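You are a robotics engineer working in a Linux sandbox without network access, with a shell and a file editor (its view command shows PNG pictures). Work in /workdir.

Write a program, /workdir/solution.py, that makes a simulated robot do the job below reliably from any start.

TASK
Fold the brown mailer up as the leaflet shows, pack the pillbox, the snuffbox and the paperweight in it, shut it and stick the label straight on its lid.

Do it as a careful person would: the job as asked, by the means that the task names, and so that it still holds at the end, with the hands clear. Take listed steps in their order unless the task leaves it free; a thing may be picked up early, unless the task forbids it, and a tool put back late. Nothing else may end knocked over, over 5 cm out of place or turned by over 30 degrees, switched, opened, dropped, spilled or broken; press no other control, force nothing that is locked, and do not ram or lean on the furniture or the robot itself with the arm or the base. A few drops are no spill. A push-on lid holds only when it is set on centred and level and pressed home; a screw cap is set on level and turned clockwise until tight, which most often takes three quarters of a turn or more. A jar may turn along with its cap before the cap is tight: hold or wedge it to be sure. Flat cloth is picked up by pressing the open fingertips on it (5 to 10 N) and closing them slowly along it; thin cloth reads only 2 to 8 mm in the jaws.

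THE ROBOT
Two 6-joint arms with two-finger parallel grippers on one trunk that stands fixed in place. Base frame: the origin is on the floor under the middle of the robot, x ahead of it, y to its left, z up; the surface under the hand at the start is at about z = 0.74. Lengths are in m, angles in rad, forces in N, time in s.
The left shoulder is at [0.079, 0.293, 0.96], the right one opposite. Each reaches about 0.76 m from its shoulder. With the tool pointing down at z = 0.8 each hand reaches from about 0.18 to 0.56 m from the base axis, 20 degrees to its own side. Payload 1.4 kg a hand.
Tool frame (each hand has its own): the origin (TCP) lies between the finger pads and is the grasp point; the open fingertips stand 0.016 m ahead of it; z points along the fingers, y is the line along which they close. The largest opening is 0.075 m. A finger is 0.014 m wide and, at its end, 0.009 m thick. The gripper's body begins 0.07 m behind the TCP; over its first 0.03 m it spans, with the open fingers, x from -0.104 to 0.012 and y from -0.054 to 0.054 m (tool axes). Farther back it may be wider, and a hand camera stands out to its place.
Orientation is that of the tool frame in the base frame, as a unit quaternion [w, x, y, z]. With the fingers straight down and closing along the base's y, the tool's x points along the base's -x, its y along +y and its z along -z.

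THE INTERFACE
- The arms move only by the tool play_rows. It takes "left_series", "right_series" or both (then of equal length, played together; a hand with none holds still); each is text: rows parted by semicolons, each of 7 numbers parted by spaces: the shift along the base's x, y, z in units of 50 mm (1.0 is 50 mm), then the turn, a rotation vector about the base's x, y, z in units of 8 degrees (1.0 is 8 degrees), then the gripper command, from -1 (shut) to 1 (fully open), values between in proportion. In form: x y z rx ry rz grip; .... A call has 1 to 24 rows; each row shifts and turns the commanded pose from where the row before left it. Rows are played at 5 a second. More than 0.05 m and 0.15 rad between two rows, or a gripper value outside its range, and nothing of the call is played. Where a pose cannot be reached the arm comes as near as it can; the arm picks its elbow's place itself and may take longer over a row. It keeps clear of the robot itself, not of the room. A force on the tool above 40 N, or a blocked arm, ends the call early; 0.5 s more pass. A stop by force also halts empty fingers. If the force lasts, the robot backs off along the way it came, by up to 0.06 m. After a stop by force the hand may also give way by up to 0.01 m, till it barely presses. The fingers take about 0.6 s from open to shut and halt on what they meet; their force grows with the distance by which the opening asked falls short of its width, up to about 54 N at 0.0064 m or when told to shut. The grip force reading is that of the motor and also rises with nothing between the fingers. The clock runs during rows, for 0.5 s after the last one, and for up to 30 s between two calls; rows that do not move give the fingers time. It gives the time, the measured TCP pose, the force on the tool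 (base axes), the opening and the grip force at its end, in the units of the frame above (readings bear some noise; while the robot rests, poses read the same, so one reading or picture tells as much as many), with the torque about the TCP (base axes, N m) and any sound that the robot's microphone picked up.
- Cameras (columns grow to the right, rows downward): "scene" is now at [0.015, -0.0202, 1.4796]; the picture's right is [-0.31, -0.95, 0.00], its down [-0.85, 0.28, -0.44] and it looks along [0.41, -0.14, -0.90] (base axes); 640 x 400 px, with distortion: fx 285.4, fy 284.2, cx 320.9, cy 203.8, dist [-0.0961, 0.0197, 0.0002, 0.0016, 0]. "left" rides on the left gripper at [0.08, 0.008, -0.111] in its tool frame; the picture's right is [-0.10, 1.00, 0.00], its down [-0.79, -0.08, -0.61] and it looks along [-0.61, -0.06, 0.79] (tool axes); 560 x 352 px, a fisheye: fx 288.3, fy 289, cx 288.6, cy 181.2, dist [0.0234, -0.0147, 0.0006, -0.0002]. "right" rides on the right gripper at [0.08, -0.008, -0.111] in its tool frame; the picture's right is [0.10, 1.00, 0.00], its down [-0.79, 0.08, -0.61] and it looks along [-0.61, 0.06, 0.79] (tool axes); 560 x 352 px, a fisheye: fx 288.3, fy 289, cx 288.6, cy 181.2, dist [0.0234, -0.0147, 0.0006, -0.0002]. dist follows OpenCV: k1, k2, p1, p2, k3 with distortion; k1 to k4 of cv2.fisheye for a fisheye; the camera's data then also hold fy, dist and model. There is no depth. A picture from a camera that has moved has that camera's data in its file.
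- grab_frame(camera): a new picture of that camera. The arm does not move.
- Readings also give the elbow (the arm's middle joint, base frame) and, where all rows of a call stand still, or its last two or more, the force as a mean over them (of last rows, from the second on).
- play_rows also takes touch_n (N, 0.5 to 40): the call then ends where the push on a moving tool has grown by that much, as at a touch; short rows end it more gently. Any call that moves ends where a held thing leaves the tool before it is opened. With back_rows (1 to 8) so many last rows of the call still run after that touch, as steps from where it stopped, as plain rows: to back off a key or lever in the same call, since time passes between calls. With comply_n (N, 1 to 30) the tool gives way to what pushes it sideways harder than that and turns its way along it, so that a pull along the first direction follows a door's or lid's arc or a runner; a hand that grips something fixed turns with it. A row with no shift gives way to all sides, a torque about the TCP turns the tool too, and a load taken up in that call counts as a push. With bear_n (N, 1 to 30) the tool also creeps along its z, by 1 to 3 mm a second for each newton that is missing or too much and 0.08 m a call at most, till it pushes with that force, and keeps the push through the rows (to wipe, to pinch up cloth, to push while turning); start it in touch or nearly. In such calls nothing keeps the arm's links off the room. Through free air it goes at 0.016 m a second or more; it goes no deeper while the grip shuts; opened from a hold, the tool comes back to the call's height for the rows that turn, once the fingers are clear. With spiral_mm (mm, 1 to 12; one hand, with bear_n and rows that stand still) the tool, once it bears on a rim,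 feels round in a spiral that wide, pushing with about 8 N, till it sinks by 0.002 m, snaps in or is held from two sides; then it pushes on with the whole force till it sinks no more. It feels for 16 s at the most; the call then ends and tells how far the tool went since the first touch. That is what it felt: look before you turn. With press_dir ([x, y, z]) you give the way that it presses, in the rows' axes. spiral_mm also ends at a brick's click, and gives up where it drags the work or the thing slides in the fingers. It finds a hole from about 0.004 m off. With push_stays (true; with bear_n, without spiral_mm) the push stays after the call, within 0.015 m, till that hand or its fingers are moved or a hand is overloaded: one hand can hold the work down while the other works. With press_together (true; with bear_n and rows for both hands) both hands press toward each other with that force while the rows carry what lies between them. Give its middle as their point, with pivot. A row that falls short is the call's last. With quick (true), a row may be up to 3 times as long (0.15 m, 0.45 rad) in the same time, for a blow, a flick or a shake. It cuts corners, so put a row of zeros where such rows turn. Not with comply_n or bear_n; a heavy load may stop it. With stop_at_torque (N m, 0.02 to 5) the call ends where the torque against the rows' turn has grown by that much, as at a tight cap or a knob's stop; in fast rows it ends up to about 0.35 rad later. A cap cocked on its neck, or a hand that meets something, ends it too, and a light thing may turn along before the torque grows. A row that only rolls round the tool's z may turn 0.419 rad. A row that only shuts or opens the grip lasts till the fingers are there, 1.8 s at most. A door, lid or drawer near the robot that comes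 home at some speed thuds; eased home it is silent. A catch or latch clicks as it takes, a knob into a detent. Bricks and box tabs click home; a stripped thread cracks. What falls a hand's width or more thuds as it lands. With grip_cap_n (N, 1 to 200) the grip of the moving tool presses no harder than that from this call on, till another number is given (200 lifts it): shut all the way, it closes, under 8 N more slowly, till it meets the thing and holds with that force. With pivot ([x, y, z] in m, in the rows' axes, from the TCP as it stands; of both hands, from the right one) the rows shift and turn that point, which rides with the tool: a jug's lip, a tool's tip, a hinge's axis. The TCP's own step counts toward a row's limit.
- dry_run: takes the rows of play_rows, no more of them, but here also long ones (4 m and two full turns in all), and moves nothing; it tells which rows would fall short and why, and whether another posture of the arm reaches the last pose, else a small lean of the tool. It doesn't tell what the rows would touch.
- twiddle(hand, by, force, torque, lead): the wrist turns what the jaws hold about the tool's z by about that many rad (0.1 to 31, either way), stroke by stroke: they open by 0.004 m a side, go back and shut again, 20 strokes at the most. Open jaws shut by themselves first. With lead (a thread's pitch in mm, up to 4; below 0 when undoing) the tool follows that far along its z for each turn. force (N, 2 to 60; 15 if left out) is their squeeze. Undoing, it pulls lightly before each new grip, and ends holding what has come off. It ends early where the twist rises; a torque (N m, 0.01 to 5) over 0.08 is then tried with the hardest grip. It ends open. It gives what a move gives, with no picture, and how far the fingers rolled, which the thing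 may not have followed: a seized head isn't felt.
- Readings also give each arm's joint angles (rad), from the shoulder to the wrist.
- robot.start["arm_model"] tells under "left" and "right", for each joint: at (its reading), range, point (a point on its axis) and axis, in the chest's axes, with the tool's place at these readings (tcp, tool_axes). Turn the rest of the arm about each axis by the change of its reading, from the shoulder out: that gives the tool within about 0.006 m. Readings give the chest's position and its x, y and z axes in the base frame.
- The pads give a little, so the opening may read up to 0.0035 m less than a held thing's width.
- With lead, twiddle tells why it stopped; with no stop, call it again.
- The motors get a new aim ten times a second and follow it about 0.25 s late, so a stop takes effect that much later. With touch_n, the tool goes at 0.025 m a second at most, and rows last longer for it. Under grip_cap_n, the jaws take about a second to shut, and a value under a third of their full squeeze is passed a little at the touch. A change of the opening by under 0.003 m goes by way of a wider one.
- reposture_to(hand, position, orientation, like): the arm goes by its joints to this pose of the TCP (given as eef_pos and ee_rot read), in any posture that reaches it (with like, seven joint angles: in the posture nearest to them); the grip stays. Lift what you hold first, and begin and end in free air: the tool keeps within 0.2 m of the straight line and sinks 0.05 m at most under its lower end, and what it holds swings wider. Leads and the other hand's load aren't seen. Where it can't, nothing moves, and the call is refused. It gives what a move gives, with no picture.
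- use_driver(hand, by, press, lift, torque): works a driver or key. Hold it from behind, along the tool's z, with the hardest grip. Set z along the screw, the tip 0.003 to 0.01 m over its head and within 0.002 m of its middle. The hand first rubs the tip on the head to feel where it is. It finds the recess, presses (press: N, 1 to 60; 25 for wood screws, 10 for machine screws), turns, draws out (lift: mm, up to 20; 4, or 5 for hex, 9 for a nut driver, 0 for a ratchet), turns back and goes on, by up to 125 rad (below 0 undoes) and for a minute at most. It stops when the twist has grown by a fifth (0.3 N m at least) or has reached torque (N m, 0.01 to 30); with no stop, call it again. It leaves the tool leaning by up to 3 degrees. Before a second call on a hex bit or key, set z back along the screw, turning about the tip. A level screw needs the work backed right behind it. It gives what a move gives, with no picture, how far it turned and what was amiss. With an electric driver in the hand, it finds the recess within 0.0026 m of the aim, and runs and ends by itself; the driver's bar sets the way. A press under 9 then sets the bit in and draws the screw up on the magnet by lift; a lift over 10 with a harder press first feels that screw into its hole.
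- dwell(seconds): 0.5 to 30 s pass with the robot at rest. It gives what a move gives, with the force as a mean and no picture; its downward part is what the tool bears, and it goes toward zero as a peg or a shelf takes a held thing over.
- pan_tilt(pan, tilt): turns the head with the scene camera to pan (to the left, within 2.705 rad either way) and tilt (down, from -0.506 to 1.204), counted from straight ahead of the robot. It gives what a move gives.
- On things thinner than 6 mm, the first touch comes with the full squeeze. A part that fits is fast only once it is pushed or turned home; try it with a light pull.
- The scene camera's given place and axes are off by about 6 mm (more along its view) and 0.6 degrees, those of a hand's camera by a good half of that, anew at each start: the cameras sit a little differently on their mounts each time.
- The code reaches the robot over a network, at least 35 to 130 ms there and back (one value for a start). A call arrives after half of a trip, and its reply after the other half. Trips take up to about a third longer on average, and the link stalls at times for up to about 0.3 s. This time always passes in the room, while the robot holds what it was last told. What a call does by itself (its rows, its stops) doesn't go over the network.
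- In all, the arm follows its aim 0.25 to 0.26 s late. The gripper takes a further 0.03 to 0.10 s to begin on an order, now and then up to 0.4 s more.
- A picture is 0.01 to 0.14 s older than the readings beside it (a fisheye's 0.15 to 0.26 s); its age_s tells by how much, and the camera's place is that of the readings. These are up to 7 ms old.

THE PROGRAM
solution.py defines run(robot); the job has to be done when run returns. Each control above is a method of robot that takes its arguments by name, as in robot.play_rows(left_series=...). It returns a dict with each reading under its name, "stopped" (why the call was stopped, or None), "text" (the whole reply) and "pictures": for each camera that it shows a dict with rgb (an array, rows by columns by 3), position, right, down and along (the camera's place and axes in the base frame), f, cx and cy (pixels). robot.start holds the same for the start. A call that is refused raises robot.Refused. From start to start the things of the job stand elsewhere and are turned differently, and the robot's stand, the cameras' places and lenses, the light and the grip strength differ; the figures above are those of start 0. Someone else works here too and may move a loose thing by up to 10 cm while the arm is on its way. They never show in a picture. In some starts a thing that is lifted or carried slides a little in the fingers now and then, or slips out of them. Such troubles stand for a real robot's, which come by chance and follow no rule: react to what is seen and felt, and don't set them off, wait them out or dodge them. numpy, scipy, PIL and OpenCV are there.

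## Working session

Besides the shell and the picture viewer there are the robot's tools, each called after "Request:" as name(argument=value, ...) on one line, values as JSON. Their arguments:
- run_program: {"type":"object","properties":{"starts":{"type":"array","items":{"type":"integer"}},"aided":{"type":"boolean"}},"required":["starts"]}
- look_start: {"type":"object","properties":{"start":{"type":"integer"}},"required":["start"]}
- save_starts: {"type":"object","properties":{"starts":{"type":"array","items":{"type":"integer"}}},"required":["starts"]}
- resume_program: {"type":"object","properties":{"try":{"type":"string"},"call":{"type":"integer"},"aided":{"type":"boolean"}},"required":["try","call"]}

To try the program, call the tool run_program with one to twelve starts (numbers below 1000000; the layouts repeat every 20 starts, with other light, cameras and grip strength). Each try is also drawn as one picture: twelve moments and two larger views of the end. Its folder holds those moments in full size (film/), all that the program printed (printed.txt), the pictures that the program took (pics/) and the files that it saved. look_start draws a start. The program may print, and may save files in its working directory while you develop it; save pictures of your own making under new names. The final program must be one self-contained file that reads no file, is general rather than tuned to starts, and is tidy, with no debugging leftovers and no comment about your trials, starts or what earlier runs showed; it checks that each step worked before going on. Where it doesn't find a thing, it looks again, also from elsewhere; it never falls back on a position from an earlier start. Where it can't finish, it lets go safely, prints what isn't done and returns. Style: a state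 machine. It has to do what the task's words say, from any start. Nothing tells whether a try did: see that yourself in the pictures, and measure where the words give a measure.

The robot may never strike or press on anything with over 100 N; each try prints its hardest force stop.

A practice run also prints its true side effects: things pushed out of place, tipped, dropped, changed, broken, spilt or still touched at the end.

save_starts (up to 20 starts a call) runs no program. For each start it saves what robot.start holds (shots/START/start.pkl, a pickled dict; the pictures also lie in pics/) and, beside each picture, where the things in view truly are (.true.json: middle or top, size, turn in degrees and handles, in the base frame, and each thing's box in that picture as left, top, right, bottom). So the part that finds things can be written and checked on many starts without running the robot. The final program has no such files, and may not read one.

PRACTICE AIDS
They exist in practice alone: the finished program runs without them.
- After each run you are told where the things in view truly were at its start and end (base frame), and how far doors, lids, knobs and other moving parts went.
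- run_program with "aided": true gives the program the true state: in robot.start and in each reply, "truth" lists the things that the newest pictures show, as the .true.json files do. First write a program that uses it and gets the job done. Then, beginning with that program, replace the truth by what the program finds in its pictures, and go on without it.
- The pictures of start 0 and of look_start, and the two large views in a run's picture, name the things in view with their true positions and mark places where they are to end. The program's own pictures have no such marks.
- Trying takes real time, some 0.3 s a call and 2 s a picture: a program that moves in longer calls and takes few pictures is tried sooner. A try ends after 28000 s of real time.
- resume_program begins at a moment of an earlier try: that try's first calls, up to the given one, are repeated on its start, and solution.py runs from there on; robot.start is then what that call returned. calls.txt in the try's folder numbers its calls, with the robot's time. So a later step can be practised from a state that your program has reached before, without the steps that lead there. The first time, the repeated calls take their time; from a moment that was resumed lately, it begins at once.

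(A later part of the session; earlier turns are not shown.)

```bash
cd /workdir && cat src/a_base.py src/b_rig.py
```

```text
"""Fold a roll-end mailer, pack three things in it, shut it and label it."""
from collections import namedtuple

import cv2
import numpy as np
from scipy.ndimage import gaussian_filter, map_coordinates
from scipy.optimize import least_squares
from scipy.spatial.transform import Rotation

TABLE_Z = 0.74
MM = 0.001
HANDS = ('left', 'right')
SIDE = {'left': 1, 'right': -1}
OTHER = {'left': 'right', 'right': 'left'}
EX, EY, EZ = np.eye(3)


class Failure(Exception):
    """A step that could not be done."""


# ---------------------------------------------------------------- geometry

def unit(v):
    v = np.asarray(v, float)
    return v / np.linalg.norm(v, axis=-1, keepdims=True)


def turn(vector):
    """Rotation matrix of a rotation vector."""
    return cv2.Rodrigues(np.asarray(vector, float))[0]


def turn_vector(matrix):
    return Rotation.from_matrix(matrix).as_rotvec()


def about(axis, degrees):
    return turn(np.asarray(axis, float) * np.radians(degrees))


def sind(degrees):
    return np.sin(np.radians(degrees))


def cosd(degrees):
    return np.cos(np.radians(degrees))


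def wrap(degrees, period=360.0):
    return (degrees + period / 2) % period - period / 2


class Pose:
    """A rigid placement: position p and axes R (columns)."""

    def __init__(self, p=(0, 0, 0), R=np.eye(3)):
        self.p = np.array(p, float)
        self.R = np.array(R, float)

    @classmethod
    def level(cls, x, y, yaw, z=TABLE_Z):
        return cls((x, y, z), about(EZ, yaw))

    @property
    def yaw(self):
        return float(np.degrees(np.arctan2(self.R[1, 0], self.R[0, 0])))

    def __mul__(self, other):
        return Pose(self.p + self.R @ other.p, self.R @ other.R)

    def inverse(self):
        return Pose(-self.R.T @ self.p, self.R.T)

    def apply(self, points):
        return np.asarray(points, float) @ self.R.T + self.p

    def local(self, points):
        return (np.asarray(points, float) - self.p) @ self.R

    def nudged(self, step):
        """Shifted by step[:3] and turned by step[3:], both in the outer axes."""
        return Pose(self.p + step[:3], turn(step[3:6]) @ self.R)

    def shifted(self, shift):
        return Pose(self.p + shift, self.R)

    def step_to(self, other):
        return np.r_[other.p - self.p, turn_vector(other.R @ self.R.T)]


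DOWN = np.diag([-1.0, 1.0, -1.0])


def attitude(yaw=0.0, lean=0.0, towards=0.0):
    """Tool axes: fingers down, turned by yaw, then the hand leaned over towards a bearing."""
    return about((-sind(towards), cosd(towards), 0), lean) @ about(EZ, yaw) @ DOWN


# -------------------------------------------------------------------- arms

JOINTS = [0, 1, 3, 4, 5, 6]
TIP = Pose((0, 0, 0.016))
OPENING = 0.075
LINK_MASS = np.array([1.3, 1.0, 0.5, 0.4, 0.7])
JOINT_FLEX = np.array([0, 0.0005, 0, 0.009, 0.004, 0])
JOINT_PLAY = np.array([0, 0, 0, 0.0011, 0.002, 0.0008])
ERROR_SPREAD = np.r_[[0.015] * 3, [0.015] * 3, 0.02, 0.015, 0.015, 0.07, 0.035, 0.035, [0.001] * 3, [0.005] * 3]


class Arm:
    """One arm's kinematics, as read and as it really is. All poses are those of the fingertips."""

    def __init__(self, hand, start):
        model, chest = start['arm_model'][hand], np.array(start['chest position'])
        self.hand = hand
        self.home = np.array(model['at'])[JOINTS]
        self.limits = np.array(model['range'])[JOINTS]
        self.points = np.array(model['point'])[JOINTS] + chest
        self.axes = unit(np.array(model['axis'])[JOINTS])
        axes = Rotation.from_matrix(np.array(model['tool_axes']).T).as_matrix()
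        self.home_tip = Pose(np.array(model['tcp']) + chest, axes) * TIP
        self.given_mount = self.home_tip.inverse() * picture_pose(start['pictures'][hand])
        self.mount = self.given_mount
        self.errors = np.zeros(len(ERROR_SPREAD))
        self.sightings = []

    def chain(self, q):
        """Tip pose, joint points and joint axes of the ideal arm."""
        R, t = np.eye(3), np.zeros(3)
        points, axes = np.empty((6, 3)), np.empty((6, 3))
        for j in range(6):
            points[j], axes[j] = R @ self.points[j] + t, R @ self.axes[j]
            R = R @ turn(self.axes[j] * (q[j] - self.home[j]))
            t = points[j] - R @ self.points[j]
        return Pose(t, R) * self.home_tip, points, axes

    def read_pose(self, q):
        return self.chain(q)[0]

    def sag(self, q):
        """How far the joints give under the arm's own weight."""
        tip, points, axes = self.chain(q)
        centres = np.vstack([(points[1:-1] + points[2:]) / 2, tip.apply((-0.04, 0, -0.126))])
        torque = np.zeros(6)
        for j in range(1, 6):
            lever = LINK_MASS[j - 1:] @ (centres[j - 1:] - points[j])
            torque[j] = 9.81 * (axes[j, 1] * lever[0] - axes[j, 0] * lever[1])
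        return JOINT_FLEX * torque + JOINT_PLAY * np.tanh(torque / 0.05)

    def true_pose(self, q, errors=None, sag=None):
        e = self.errors if errors is None else errors
        tilt = turn(e[3:6])
        base = Pose(e[:3] + self.points[0] - tilt @ self.points[0], tilt)
        sag = self.sag(q) if sag is None else sag
        return base * self.read_pose(q + e[6:12] + sag) * Pose(e[12:15], turn(e[15:18]))

    def solve(self, goal, q, true=True, margin=0.02):
        """Joint readings that put the tip at the goal, and what is left over (m)."""
        q = np.array(q, float)
        weight = np.array([1, 1, 1, 0.15, 0.15, 0.15])
        for _ in range(40):
            tip, points, axes = self.chain(q)
            miss = (self.true_pose(q) if true else tip).step_to(goal) * weight
            if np.linalg.norm(miss) < 2e-5:
                break
            J = np.vstack([np.cross(axes, tip.p - points).T, 0.15 * axes.T])
            step = np.linalg.solve(J.T @ J + 1e-5 * np.eye(6), J.T @ miss)
            step *= min(1.0, 0.4 / np.abs(step).max())
            q = np.clip(q + step, self.limits[:, 0] + margin, self.limits[:, 1] - margin)
        return q, float(np.linalg.norm(miss))

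    def calibrate(self):
        """Fit the arm's errors to all camera poses that were measured so far."""
        sags = [self.sag(q) for q, _, _ in self.sightings]

        def residuals(errors):
            parts = [errors / ERROR_SPREAD]
            for (q, camera, weight), sag in zip(self.sightings, sags):
                parts.append(weight @ camera.step_to(self.true_pose(q, errors, sag) * self.mount))
            return np.concatenate(parts)

        fit = least_squares(residuals, self.errors, x_scale=ERROR_SPREAD, max_nfev=8)
        self.errors = fit.x
        return np.sqrt(np.mean(fit.fun[len(ERROR_SPREAD):].reshape(-1, 6) ** 2, axis=1))


# ----------------------------------------------------------------- cameras

def picture_pose(picture):
    axes = np.array([picture['right'], picture['down'], picture['along']]).T
    return Pose(picture['position'], Rotation.from_matrix(axes).as_matrix())


class View:
    """A picture with its lens and the pose of its camera."""

    def __init__(self, picture, pose, name):
        self.rgb = np.asarray(picture['rgb'])
        self.height, self.width = self.rgb.shape[:2]
        self.focal = np.array([picture['f'], picture.get('fy', picture['f'])], float)
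        self.centre = np.array([picture['cx'], picture['cy']], float) - 0.5
        self.dist = np.array(picture.get('dist', np.zeros(5)), float)
        self.fisheye = picture.get('model') == 'fisheye'
        self.pose, self.name = pose, name
        self.hidden = np.zeros((self.height, self.width), bool)
        smooth = gaussian_filter(self.rgb.astype(np.float32), (0.5, 0.5, 0))
        self.light = smooth.sum(axis=2) + 12
        self.warmth = smooth[..., 0] - smooth[..., 1]
        self.red = self.warmth / self.light
        self.yellow = (smooth[..., 1] - smooth[..., 2]) / self.light
        self.card = (self.red > 0.025) & (self.red < 0.17) & (self.yellow > 0.03) & (self.yellow < 0.2)
        self.table = (self.red < -0.05) & (self.yellow < 0.13)

    def project(self, points, pose=None):
        X = (pose or self.pose).local(points)
        d = self.dist
        if self.fisheye:
            r = np.hypot(X[..., 0], X[..., 1]) + 1e-12
            angle = np.arctan2(r, X[..., 2])
            a2 = angle * angle
            xy = X[..., :2] * (angle * (1 + a2 * (d[0] + a2 * (d[1] + a2 * (d[2] + a2 * d[3])))) / r)[..., None]
        else:
            z = np.maximum(X[..., 2], 1e-3)
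            a, b = X[..., 0] / z, X[..., 1] / z
            r2 = np.minimum(a * a + b * b, 4)
            k = 1 + r2 * (d[0] + r2 * (d[1] + r2 * d[4]))
            xy = np.stack([a * k + 2 * d[2] * a * b + d[3] * (r2 + 2 * a * a),
                           b * k + d[2] * (r2 + 2 * b * b) + 2 * d[3] * a * b], axis=-1)
        return xy * self.focal + self.centre

    def rays(self, pixels):
        K = np.array([[self.focal[0], 0, self.centre[0]], [0, self.focal[1], self.centre[1]], [0, 0, 1]])
        undistort = cv2.fisheye.undistortPoints if self.fisheye else cv2.undistortPoints
        xy = undistort(np.asarray(pixels, float).reshape(-1, 1, 2), K, self.dist).reshape(-1, 2)
        return unit(np.c_[xy, np.ones(len(xy))]) @ self.pose.R.T

    def on_level(self, pixels, z):
        """Where the rays of these pixels meet the level plane at height z."""
        rays = self.rays(pixels)
        return self.pose.p + rays * ((z - self.pose.p[2]) / rays[:, 2])[:, None]

    def sample(self, image, pixels, outside=0.0):
        return map_coordinates(np.asarray(image, np.float32), [pixels[..., 1], pixels[..., 0]], order=1, cval=outside)

    def normals(self, points, tangents, pose=None):
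        """Pixels of edge points, and the unit normals of their edges in the picture."""
        pixels = self.project(points, pose)
        along = self.project(points + 1e-4 * tangents, pose) - pixels
        along /= np.linalg.norm(along, axis=1, keepdims=True) + 1e-12
        return pixels, np.c_[along[:, 1], -along[:, 0]]


def finger_outline():
    """Points and tangents of the open fingers' outline as a hand's own camera sees it."""
    corner, knee = np.array([5.1, 3.5, 0]), np.array([7.1, 5.6, -21])
    edges = [(corner, knee, np.linspace(0.2, 0.9, 12)),
             (corner * (1, 0, 1), corner, np.linspace(0.35, 0.65, 4)),
             (np.array([-29.4, 0, -34]), np.array([-8, 0, -4]), np.linspace(0, 1, 12))]
    points = np.vstack([a + t[:, None] * (b - a) for a, b, t in edges]) * MM + (0, OPENING / 2, 0)
    tangents = np.vstack([np.tile(unit(b - a), (len(t), 1)) for a, b, t in edges])
    return np.vstack([points, points * (1, -1, 1)]), np.vstack([tangents, tangents * (-1, 1, -1)])


def fit_mount(views, given):
    """The camera's real place on its hand, from where the dark open fingers show in its pictures."""
    view = views[0]
    contrast = np.mean([v.rgb.mean(axis=2) + 2.0 * np.ptp(v.rgb, axis=2) for v in views], axis=0)
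    contrast = gaussian_filter(contrast, 0.6)
    points, tangents = finger_outline()
    _, normals = view.normals(points, tangents, given)

    def score(step):
        pixels = view.project(points, given.nudged(step))
        rise = view.sample(contrast, pixels + 2 * normals) - view.sample(contrast, pixels - 2 * normals)
        return np.clip(rise, -30, 30).sum()

    step = max((np.r_[given.R @ (a, b, c) * MM, 0, 0, 0] for a in np.arange(-9, 9.1, 1)
                for b in np.arange(-9, 9.1, 1.5) for c in np.arange(-15, 15.1, 3)), key=score)
    spread = np.r_[[0.004] * 3, [0.005] * 3]
    for reach in (4, 3, 2):
        pixels, normals = view.normals(points, tangents, given.nudged(step))
        offsets = np.arange(-reach - 1, reach + 1.01, 0.25)
        profile = view.sample(contrast, pixels[:, None] + offsets[:, None] * normals[:, None])
        rise = profile[:, 8:] - profile[:, :-8]
        found = pixels + normals * offsets[rise.argmax(axis=1) + 4][:, None]
        weight = (rise.max(axis=1) > 8) / 0.7
        step = least_squares(
            lambda s: np.r_[((view.project(points, given.nudged(s)) - found) * normals).sum(axis=1) * weight, s / spread],
            step, loss='soft_l1', x_scale=spread).x
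    return given.nudged(step)


# ------------------------------------------------------------------ motion

ROW_TIME = 0.2
ROWS_PER_CALL = 24
JOINT_STIFFNESS = np.array([80, 80, 80, 10, 14, 10.0])
JOINT_DRAG = np.array([0.004, 0.005, 0.004, 0.005, 0.005, 0.004])
NO_PUSH = np.zeros(3)

Leg = namedtuple('Leg', 'pose gap push', defaults=(None, None))
Row = namedtuple('Row', 'joints gap push')


class Rig:
    """Moves the two hands through true poses and takes pictures with true camera poses.

    The joints are soft, so a wanted push is turned into a command that lies beyond the wanted place.
    """

    def __init__(self, robot):
        self.robot = robot
        self.reply = robot.start
        self.arms = {hand: Arm(hand, robot.start) for hand in HANDS}
        self.row = {hand: Row(self.arms[hand].home, OPENING, NO_PUSH) for hand in HANDS}
        self.command = {hand: self.arms[hand].home for hand in HANDS}
        self.heading = {hand: np.zeros(6) for hand in HANDS}
        self.scene_error = Pose()

    def joints(self, hand):
        arm = self.arms[hand]
        w, x, y, z = self.reply[hand + '_ee_rot']
        tip = Pose(self.reply[hand + '_eef_pos'], Rotation.from_quat([x, y, z, w]).as_matrix()) * TIP
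        return arm.solve(tip, np.array(self.reply[hand + '_joint angles'])[JOINTS], true=False, margin=-0.1)[0]

    def tip(self, hand):
        """Where the fingertips are."""
        return self.arms[hand].true_pose(self.joints(hand))

    def aimed(self, hand):
        """Where the fingertips are meant to be."""
        return self.arms[hand].true_pose(self.row[hand].joints)

    def opening(self, hand):
        return self.reply[hand + '_finger_gap']

    def line(self, hand, legs, speed=0.08, spin=35.0, after=None, least=1):
        """Rows along straight legs, each a Pose or a Leg."""
        arm, last, rows = self.arms[hand], after or self.row[hand], []
        here = arm.true_pose(last.joints)
        for leg in legs:
            goal, gap, push = leg if isinstance(leg, Leg) else Leg(leg)
            goal = goal or here
            gap = last.gap if gap is None else gap
            push = last.push if push is None else np.asarray(push, float)
            step, q = here.step_to(goal), last.joints
            seconds = max(np.linalg.norm(step[:3]) / speed, np.degrees(np.linalg.norm(step[3:])) / spin,
                          np.linalg.norm(push - last.push) / 20)
            count = max(least, int(np.ceil(seconds / ROW_TIME - 1e-6)))
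            for share in np.arange(1, count + 1) / count:
                q, miss = arm.solve(here.nudged(step * share), q)
                if miss > 0.002:
                    raise Failure(f'the {hand} hand cannot reach {goal.p.round(3)}')
                rows.append(Row(q, last.gap + (gap - last.gap) * share, last.push + (push - last.push) * share))
            here, last = goal, rows[-1]
        return rows

    def together(self, legs, speed=0.08):
        """Rows for {hand: legs} in which the hands end each leg at the same time."""
        rows = {hand: [self.row[hand]] for hand in legs}
        for pair in zip(*legs.values()):
            count = max(len(self.line(hand, [leg], speed, after=rows[hand][-1])) for hand, leg in zip(legs, pair))
            for hand, leg in zip(legs, pair):
                rows[hand] += self.line(hand, [leg], speed, after=rows[hand][-1], least=count)
        return {hand: rows[hand][1:] for hand in legs}

    def swing(self, hand, goal, gap=None, after=None):
        """Rows that take the hand to the goal by turning all joints evenly."""
        arm, before = self.arms[hand], after or self.row[hand]
        first = before.joints
        last, miss = arm.solve(goal, first)
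        if miss > 0.002:
            last, miss = arm.solve(goal, arm.home)
        if miss > 0.002:
            raise Failure(f'the {hand} hand cannot reach {goal.p.round(3)}')
        poses = [arm.read_pose(first + (last - first) * t) for t in np.linspace(0, 1, 9)]
        steps = np.array([a.step_to(b) for a, b in zip(poses, poses[1:])]) * 8
        count = int(max(np.linalg.norm(steps[:, :3], axis=1).max() / 0.035,
                        np.linalg.norm(steps[:, 3:], axis=1).max() / 0.12)) + 1
        gap = before.gap if gap is None else gap
        return [Row(first + (last - first) * k / count, gap, NO_PUSH) for k in range(1, count + 1)]

    def steps(self, hand, rows):
        """The rows as steps of the commanded tool pose, each with its gripper command."""
        arm, steps = self.arms[hand], []
        for row in rows:
            tip, points, axes = arm.chain(row.joints)
            self.heading[hand] = np.clip(self.heading[hand] + (row.joints - self.row[hand].joints) / 0.003, -1, 1)
            command = row.joints + np.cross(axes, tip.p - points) @ row.push / JOINT_STIFFNESS
            command = command + self.heading[hand] * JOINT_DRAG
            here, there = (arm.read_pose(q) * TIP.inverse() for q in (self.command[hand], command))
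            steps.append(np.r_[here.step_to(there), np.clip(2 * row.gap / OPENING - 1, -1, 1)])
            self.row[hand], self.command[hand] = row, command
        return np.array(steps)

    def play(self, rows, **options):
        """Play {hand: rows} together. Tells whether all of them were played."""
        length = max(len(r) for r in rows.values())
        steps = np.array([self.steps(hand, r + [r[-1]] * (length - len(r))) for hand, r in rows.items()])
        size = np.maximum(np.linalg.norm(steps[..., :3], axis=2) / 0.048, np.linalg.norm(steps[..., 3:6], axis=2) / 0.145)
        parts = size.max(axis=0).astype(int) + 1
        steps[..., :6] /= parts[:, None] * np.repeat([0.05, np.radians(8)], 3)
        steps = np.repeat(steps, parts, axis=1)
        for first in range(0, steps.shape[1], ROWS_PER_CALL):
            series = {hand + '_series': '; '.join(' '.join(f'{n:.5f}' for n in step) for step in part)
                      for hand, part in zip(rows, steps[:, first:first + ROWS_PER_CALL])}
            self.reply = self.robot.play_rows(**series, **options)
            if self.reply['stopped'] or 'short' in self.reply['text']:
                for hand in rows:
                    self.command[hand] = self.joints(hand)
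                    self.row[hand] = Row(self.command[hand], self.row[hand].gap, NO_PUSH)
                return False
        return True

    def move(self, hand, legs, speed=0.08, spin=35.0, **options):
        return self.play({hand: self.line(hand, legs, speed, spin)}, **options)

    def grip(self, hand, gap, **options):
        return self.play({hand: [self.row[hand]._replace(gap=gap)]}, **options)

    def look(self, camera):
        picture = self.robot.grab_frame(camera=camera)['pictures'][camera]
        given = picture_pose(picture)
        if camera == 'scene':
            return View(picture, given * self.scene_error, camera)
        arm = self.arms[camera]
        q = arm.solve(given * arm.given_mount.inverse(), self.joints(camera), true=False, margin=-0.1)[0]
        view = View(picture, arm.true_pose(q) * arm.mount, camera)
        view.joints = q
        return view
```

```bash
cd /workdir && cat src/c0_model.py src/e_moves.py src/f_walls.py dev/harness.py dev/e2.py
```

```text
# -------------------------------------------------------------- the mailer

# The mailer's frame lies under the middle of its floor: u towards the lid, v to the left, z up.
CARD = 2.8
WALL_U, LID_U, TUCK_U = 51.5, 106.1, 206.1
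EAR_V, WING_V, OUTER_V, TOP_V, INNER_V, TIP_V = 94.9, 87.0, 98.4, 153.3, 160.1, 213.9

Panel = namedtuple('Panel', 'parent hinge axis outline')


def make_panels():
    """Each panel as it lies in the flat blank (mm); a positive angle folds it up."""
    def mirrored(half):
        return half + [(u, -v) for u, v in half[::-1]]

    panels = {
        'floor': (None, (0, 0), EX, mirrored([(WALL_U, OUTER_V), (-WALL_U, OUTER_V)])),
        'front': ('floor', (-WALL_U, 0), EY, mirrored([(-WALL_U, EAR_V), (-106.7, EAR_V)])),
        'back': ('floor', (WALL_U, 0), -EY, mirrored([(LID_U, EAR_V), (WALL_U, EAR_V)])),
        'lid': ('back', (LID_U, 0), -EY, mirrored([(TUCK_U, WING_V), (LID_U, WING_V)])),
        'tuck': ('lid', (TUCK_U, 0), -EY, mirrored([(256.2, 61), (250, 77), (235, 82.9), (TUCK_U, 82.9)]))}
    ear = [(104.5, EAR_V), (103.6, 118.7), (88.6, 142.9), (55, 142.9), (55, EAR_V)]
    sided = {
        'front ear': ('front', EAR_V, [(-u, v) for u, v in ear[::-1]]),
        'back ear': ('back', EAR_V, ear),
        'wing': ('lid', WING_V, [(200, WING_V), (184.5, 133.6), (152.3, 133.6), (132.4, 121.2), (116, 105), (108.5, WING_V)]),
        'outer': ('floor', OUTER_V, [(52.9, OUTER_V), (52.9, TOP_V), (-52.9, TOP_V), (-52.9, OUTER_V)]),
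        'top': ('outer', TOP_V, [(49, TOP_V), (49, INNER_V), (-49, INNER_V), (-49, TOP_V)]),
        'inner': ('top', INNER_V, [(48.9, INNER_V), (46.3, TIP_V), (-46.3, TIP_V), (-48.9, INNER_V)])}
    for hand, side in SIDE.items():
        for name, (parent, hinge, outline) in sided.items():
            parent = f'{hand} {parent}' if parent in sided else parent
            panels[f'{hand} {name}'] = (parent, (0, side * hinge), side * EX, [(u, side * v) for u, v in outline[::side]])
    return {name: Panel(parent, np.r_[hinge, CARD / 2] * MM, axis, np.c_[outline, [CARD / 2] * len(outline)] * MM)
            for name, (parent, hinge, axis, outline) in panels.items()}


PANELS = make_panels()


def panel_poses(box, angles):
    """For each panel, the placement that takes it from the flat blank to where it is."""
    poses = {None: box}
    for name, panel in PANELS.items():
        R = about(panel.axis, angles.get(name, 0.0))
        poses[name] = poses[panel.parent] * Pose(panel.hinge - R @ panel.hinge, R)
    del poses[None]
    return poses


# ------------------------------------------------------------ basic moves

class Side:
    """The mailer's frame as one hand sees it, in mm: u towards the lid, w out to that hand's side, z up.

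    An attitude is (yaw, lean along u, lean along w), in degrees; yaw 90 has the hand's camera outwards.
    """

    def __init__(self, box, hand):
        self.box, self.hand, self.sign = box, hand, SIDE[hand]

    def pose(self, point, att):
        yaw, ahead, out = att
        axes = attitude(-self.sign * yaw, np.hypot(ahead, out), np.degrees(np.arctan2(self.sign * out, ahead)))
        return self.box * Pose(np.multiply(point, (MM, self.sign * MM, MM)), axes)

    def leg(self, point, att, push=(0, 0, 0), gap=None):
        push = self.box.R @ np.multiply(push, (1, self.sign, 1))
        return Leg(self.pose(point, att), None if gap is None else gap * MM, push)

    def local(self, point):
        return self.box.local(point) * (1, self.sign, 1) / MM


def hold_down(rig, side, point, att, force=24.0, height=70):
    """Press on the card with the shut fingertips."""
    point = np.array(point, float)
    rows = rig.swing(side.hand, side.pose(point + height * EZ, att), 0)
    rows += rig.line(side.hand, [side.leg(point + 12 * EZ, att)], after=rows[-1])
    rows += rig.line(side.hand, [side.leg(point, att), side.leg(point, att, -force * EZ)], 0.04, after=rows[-1])
    return rig.play({side.hand: rows})


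def let_up(rig, hand, shift):
    """Rows that take the push off and draw the hand back."""
    return rig.line(hand, [Leg(None, push=NO_PUSH), rig.aimed(hand).shifted(shift)], 0.12)


def stroke(rig, hand, legs, speed=0.06, spin=35.0):
    """Move one hand through legs while the other, if it holds the card down, takes up its sideways push."""
    rows = {hand: rig.line(hand, legs, speed, spin)}
    holder = rig.row[OTHER[hand]]
    if holder.push[2] < -5:
        rows[OTHER[hand]] = [holder._replace(push=np.r_[-0.6 * row.push[:2], holder.push[2]]) for row in rows[hand]]
    return rig.play(rows)


def slide(rig, box, goal, u, w):
    """Clamp the flat card by two opposite edges between the hands and slide it to the goal."""
    att, step, legs = (20, 0, 3), box.step_to(goal), {}
    count = 1 + int(abs(step[5]) / 0.15)
    for hand in HANDS:
        way = [Side(box.nudged(step * k / count), hand) for k in range(count + 1)]
        first, last = way[0], way[-1]
        clamps = [side.leg((u, w + 5, -1), att, (0, -5, -1.5)) for side in way]
        rubs = [1.5 * unit(b.pose.p - a.pose.p + 1e-9) for a, b in zip(clamps, clamps[1:])]
        legs[hand] = [first.leg((u, w + 15, 10), att), first.leg((u, w + 13, -1), att, -1.5 * EZ), clamps[0]]
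        legs[hand] += [clamp._replace(push=clamp.push + rub) for clamp, rub in zip(clamps, rubs[:1] + rubs)]
        legs[hand] += [clamps[-1], last.leg((u, w + 8, 0), att), last.leg((u, w + 18, 4), att), last.leg((u, w + 20, 60), att)]
    rig.play({hand: rig.swing(hand, Side(box, hand).pose((u, w + 15, 70), att), 0) for hand in HANDS})
    return rig.play(rig.together(legs, 0.05))


# ------------------------------------------------- front and back walls

class Flap:
    """A flap with a level hinge, in a Side's terms: it lay flat in the direction `out` from the point `hinge`."""

    def __init__(self, hinge, out, radius):
        self.hinge, self.out, self.radius = np.array(hinge, float), np.array(out, float), radius

    def radial(self, angle):
        return self.out * cosd(angle) + EZ * sind(angle)

    def point(self, angle, radius=None, behind=0.0):
        """A point on the flap, by default on its edge, or a little behind its outer face."""
        return self.hinge + (radius or self.radius) * self.radial(angle) - behind * self.radial(angle + 90)

    def push(self, angle, bend, bite=0.0):
        """A force from its parts round the hinge and towards it."""
        return bend * self.radial(angle + 90) - bite * self.radial(angle)


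def lift_edge(rig, side, flap, att, bite, bend, top, rest=0.0, roll=15, slant=0.0):
    """Push on a flap's cut edge with the side of a fingertip, carry the edge up by friction, and let it back."""
    foot, att = flap.point(rest) * (1, 1, 0) - EZ, np.array(att, float)
    stroke(rig, side.hand, [side.leg(foot + 15 * flap.out + 10 * EZ, att), side.leg(foot + 12 * flap.out, att, -1.5 * EZ),
                            side.leg(foot + 4 * flap.out, att, -5 * flap.out - 1.5 * EZ)], 0.05)
    offset = side.local(rig.tip(side.hand).p) - flap.point(rest)
    print('  start', offset)
    angles = np.r_[rest + np.array([0, 4, 8, 13]), np.linspace(rest + 20, top, int((top - rest) / 10))]
    legs = []
    for angle in angles:
        share = min((angle - rest) / 16, 1)
        push = flap.push(angle, bend * share, bite) + slant * cosd(angle) * EY
        legs.append(side.leg(flap.point(angle) + offset, att + np.r_[0, flap.out[:2]] * roll * share, push))
    stroke(rig, side.hand, legs)
    print('  top', side.local(rig.tip(side.hand).p), globals()['angles'](rig))
    back = np.linspace(top, 0.45 * top, 4)
    legs = [side.leg(flap.point(angle) + offset + k * 4 * flap.out, att) for k, angle in enumerate(back)]
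    stroke(rig, side.hand, legs + [side.leg(flap.point(back[-1]) + offset + 28 * flap.out, att)], 0.1)


def press_over(rig, side, flap, atts, bend, rest, top, hook, hold):
    """Hook a fingertip behind a raised flap, press the flap over to `top`, hold it there and let it back."""
    def leg(angle, push=True, clear=0.0):
        att = [np.interp(angle, (rest, 90, 150), part) for part in zip(*atts)]
        point = flap.point(angle, flap.radius - hook, 2 + 5.5 * sind(angle) + clear)
        if angle < 90:
            point = flap.point(angle) + (7.5 + clear) * flap.out - hook * EZ
        force = bend * np.clip((angle - rest) / rest, 0, 1)
        return side.leg(point, att, flap.push(angle, force, 0.3 * force + 0.7) * push)

    first = leg(rest, False, 22)
    rows = rig.swing(side.hand, first.pose.shifted((hook + 30) * MM * EZ), 0)
    rig.play({side.hand: rows + rig.line(side.hand, [first], after=rows[-1])})
    stroke(rig, side.hand, [leg(angle) for angle in np.linspace(rest, top, 2 + int((top - rest) / 10))])
    print('  top', side.local(rig.tip(side.hand).p), side.local(rig.aimed(side.hand).p), angles(rig))
    rig.robot.dwell(seconds=hold)
    print('  held', angles(rig))
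    legs = [leg(angle, False) for angle in np.linspace(top - 10, 100, 4)] + [leg(90, False, 6), leg(80, False, 15)]
    stroke(rig, side.hand, legs + [legs[-1].pose.shifted((hook + 25) * MM * EZ)], 0.1)


# ---- DEV HARNESS
import pickle, os, time, traceback
np.set_printoptions(linewidth=200, suppress=True, precision=1)
class Spy:
    def __init__(s, robot, n=0): s.r=robot; s.start=robot.start; s.Refused=robot.Refused; s.n=n; s.truth={}
    def __getattr__(s, name):
        def call(**k):
            s.n+=1
            r=getattr(s.r,name)(**k)
            if r.get('truth') and name!='dry_run': s.truth={t['name'].replace('brown mailer ',''):t for t in r['truth']}
            if name=='play_rows':
                ex=[l for l in r['text'].split('\n') if not l.startswith(('left_','right_','clock','chest','head','left joints','right joints','stops so far'))]
                if ex or r['stopped']: print('   [call %d]'%s.n,r['stopped'],ex)
            return r
        return call
def checkpoint(rig, name, **kw):
    robot=rig.robot; rig.robot=None
    rig.reply={k:v for k,v in rig.reply.items() if k!='pictures'}
    pickle.dump(dict(rig=rig.__dict__|{'row':{h:tuple(r) for h,r in rig.row.items()},'arms':{h:a.__dict__|{'sightings':[]} for h,a in rig.arms.items()}},n=robot.n,kw=kw),open(name+'.pkl','wb'))
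    rig.robot=robot; print('CHECKPOINT',name,'call',robot.n)
def restore(robot, path):
    d=pickle.load(open(path,'rb')); rig=Rig.__new__(Rig); rig.__dict__.update(d['rig'])
    for h in HANDS:
        a=Arm.__new__(Arm); a.__dict__.update(rig.arms[h]); rig.arms[h]=a
    if hasattr(rig,'aim'):
        rig.row={h:(rig.aim[h],rig.gap[h],NO_PUSH) for h in HANDS}; rig.command=rig.__dict__.pop('aim'); rig.heading={h:np.zeros(6) for h in HANDS}
    rig.row={h:Row(*r) for h,r in rig.row.items()}
    rig.robot=Spy(robot,d['n']); return rig,d['kw']
def _mkpose(p,R): return Pose(p,R)
import sys, types
_m=types.ModuleType('devmod'); _m._mkpose=_mkpose; _mkpose.__module__='devmod'; sys.modules['devmod']=_m
Pose.__reduce__=lambda s:(_mkpose,(s.p,s.R))
SHORT={'right':'R','left':'L','outer':'o','inner':'i','wall':'','top':'t','front':'F','back':'B','ear':'e','lid':'lid','wing':'w','tuck':'tuck','flap':''}
def angles(rig):
    T=rig.robot.truth
    s=' '.join('%s=%d'%(''.join(SHORT.get(w,w) for w in n.split()),t['now']) for n,t in sorted(T.items()) if 'now' in t and abs(t['now'])>=1)
    m=T.get('brown mailer')
    return s+(' | box %s %d t%d'%((np.array(m['centre'])*1000).astype(int),m['yaw']+90,m['tilt']) if m else '')
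def truebox(rig):
    m=rig.robot.truth['brown mailer']; return Pose.level(m['centre'][0],m['centre'][1],m['yaw']+90)
def report(rig,box,tag,hands=HANDS):
    print(tag,*['%s %s F%s'%(h[0],box.local(rig.tip(h).p)*1000,np.array(rig.reply[h+'_wrist_force'])@box.R) for h in hands],'|',angles(rig))
def BP(box,u,v,z,yaw=0,lean=0,towards=0):
    return box*Pose(np.array([u,v,z])*MM,attitude(yaw,lean,towards))
def rep(rig,box,tag,hands=HANDS,look=False):
    if look: rig.look('scene')
    print(tag,*['%s %s d%s F%s'%(h[0],box.local(rig.tip(h).p)*1000,(rig.aimed(h).p-rig.tip(h).p)@box.R*1000,np.array(rig.reply[h+'_wrist_force'])@box.R) for h in hands],'|',angles(rig))
LOG=[]
def klog(rig):
    for h in HANDS:
        q=rig.joints(h); tip,pts,ax=rig.arms[h].chain(q); tcp=(tip*TIP.inverse()).p
        tau=np.cross(ax,tcp-pts)@np.array(rig.reply[h+'_wrist_force'])+ax@np.array(rig.reply[h+'_torque'])
        LOG.append((h,rig.command[h]-q,tau,rig.heading[h].copy(),q))
    pickle.dump(LOG,open('klog.pkl','wb'))
def FP(box,u,v,z,yaw,lean,towards,y):
    "pose that puts the point (0,y,0) of the tip frame at u,v,z"
    return BP(box,u,v,z,yaw,lean,towards)*Pose((0,-y*MM,0))
def lag(rig,h):
    a=rig.arms[h]; s=a.read_pose(rig.joints(h)).step_to(a.read_pose(rig.command[h])); return 'lag %d mm %d deg'%(np.linalg.norm(s[:3])*1000,np.degrees(np.linalg.norm(s[3:])))
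def st(rig,box,tag):
    print(tag,*['%s %s'%(h[0],Side(box,h).local(rig.tip(h).p).round()) for h in HANDS],'|',angles(rig))
def run(robot):
    rig,kw=restore(robot,'/workdir/runs/034_start16/p2.pkl'); box=kw['box']
    L,R=Side(box,'left'),Side(box,'right')
    rig.play({'right':rig.swing('right',R.pose((150,220,160),(-45,-12,15)),0)})
    rig.look('right')
    hold_down(rig,L,(0,135,3),(0,0,35))
    press_over(rig,R,Flap((WALL_U,104,1.4),EX,143),((-45,-12,15),(-45,0,15),(-45,10,15)),2.9,36,153,27,8); st(rig,box,'off')
    rig.play({'left':let_up(rig,'left',(0,0.03,0.06))})
    rig.play({h:rig.swing(h,PARK[h]) for h in HANDS}); rig.look('scene'); st(rig,box,'end')
    checkpoint(rig,'p3',box=truebox(rig))
```

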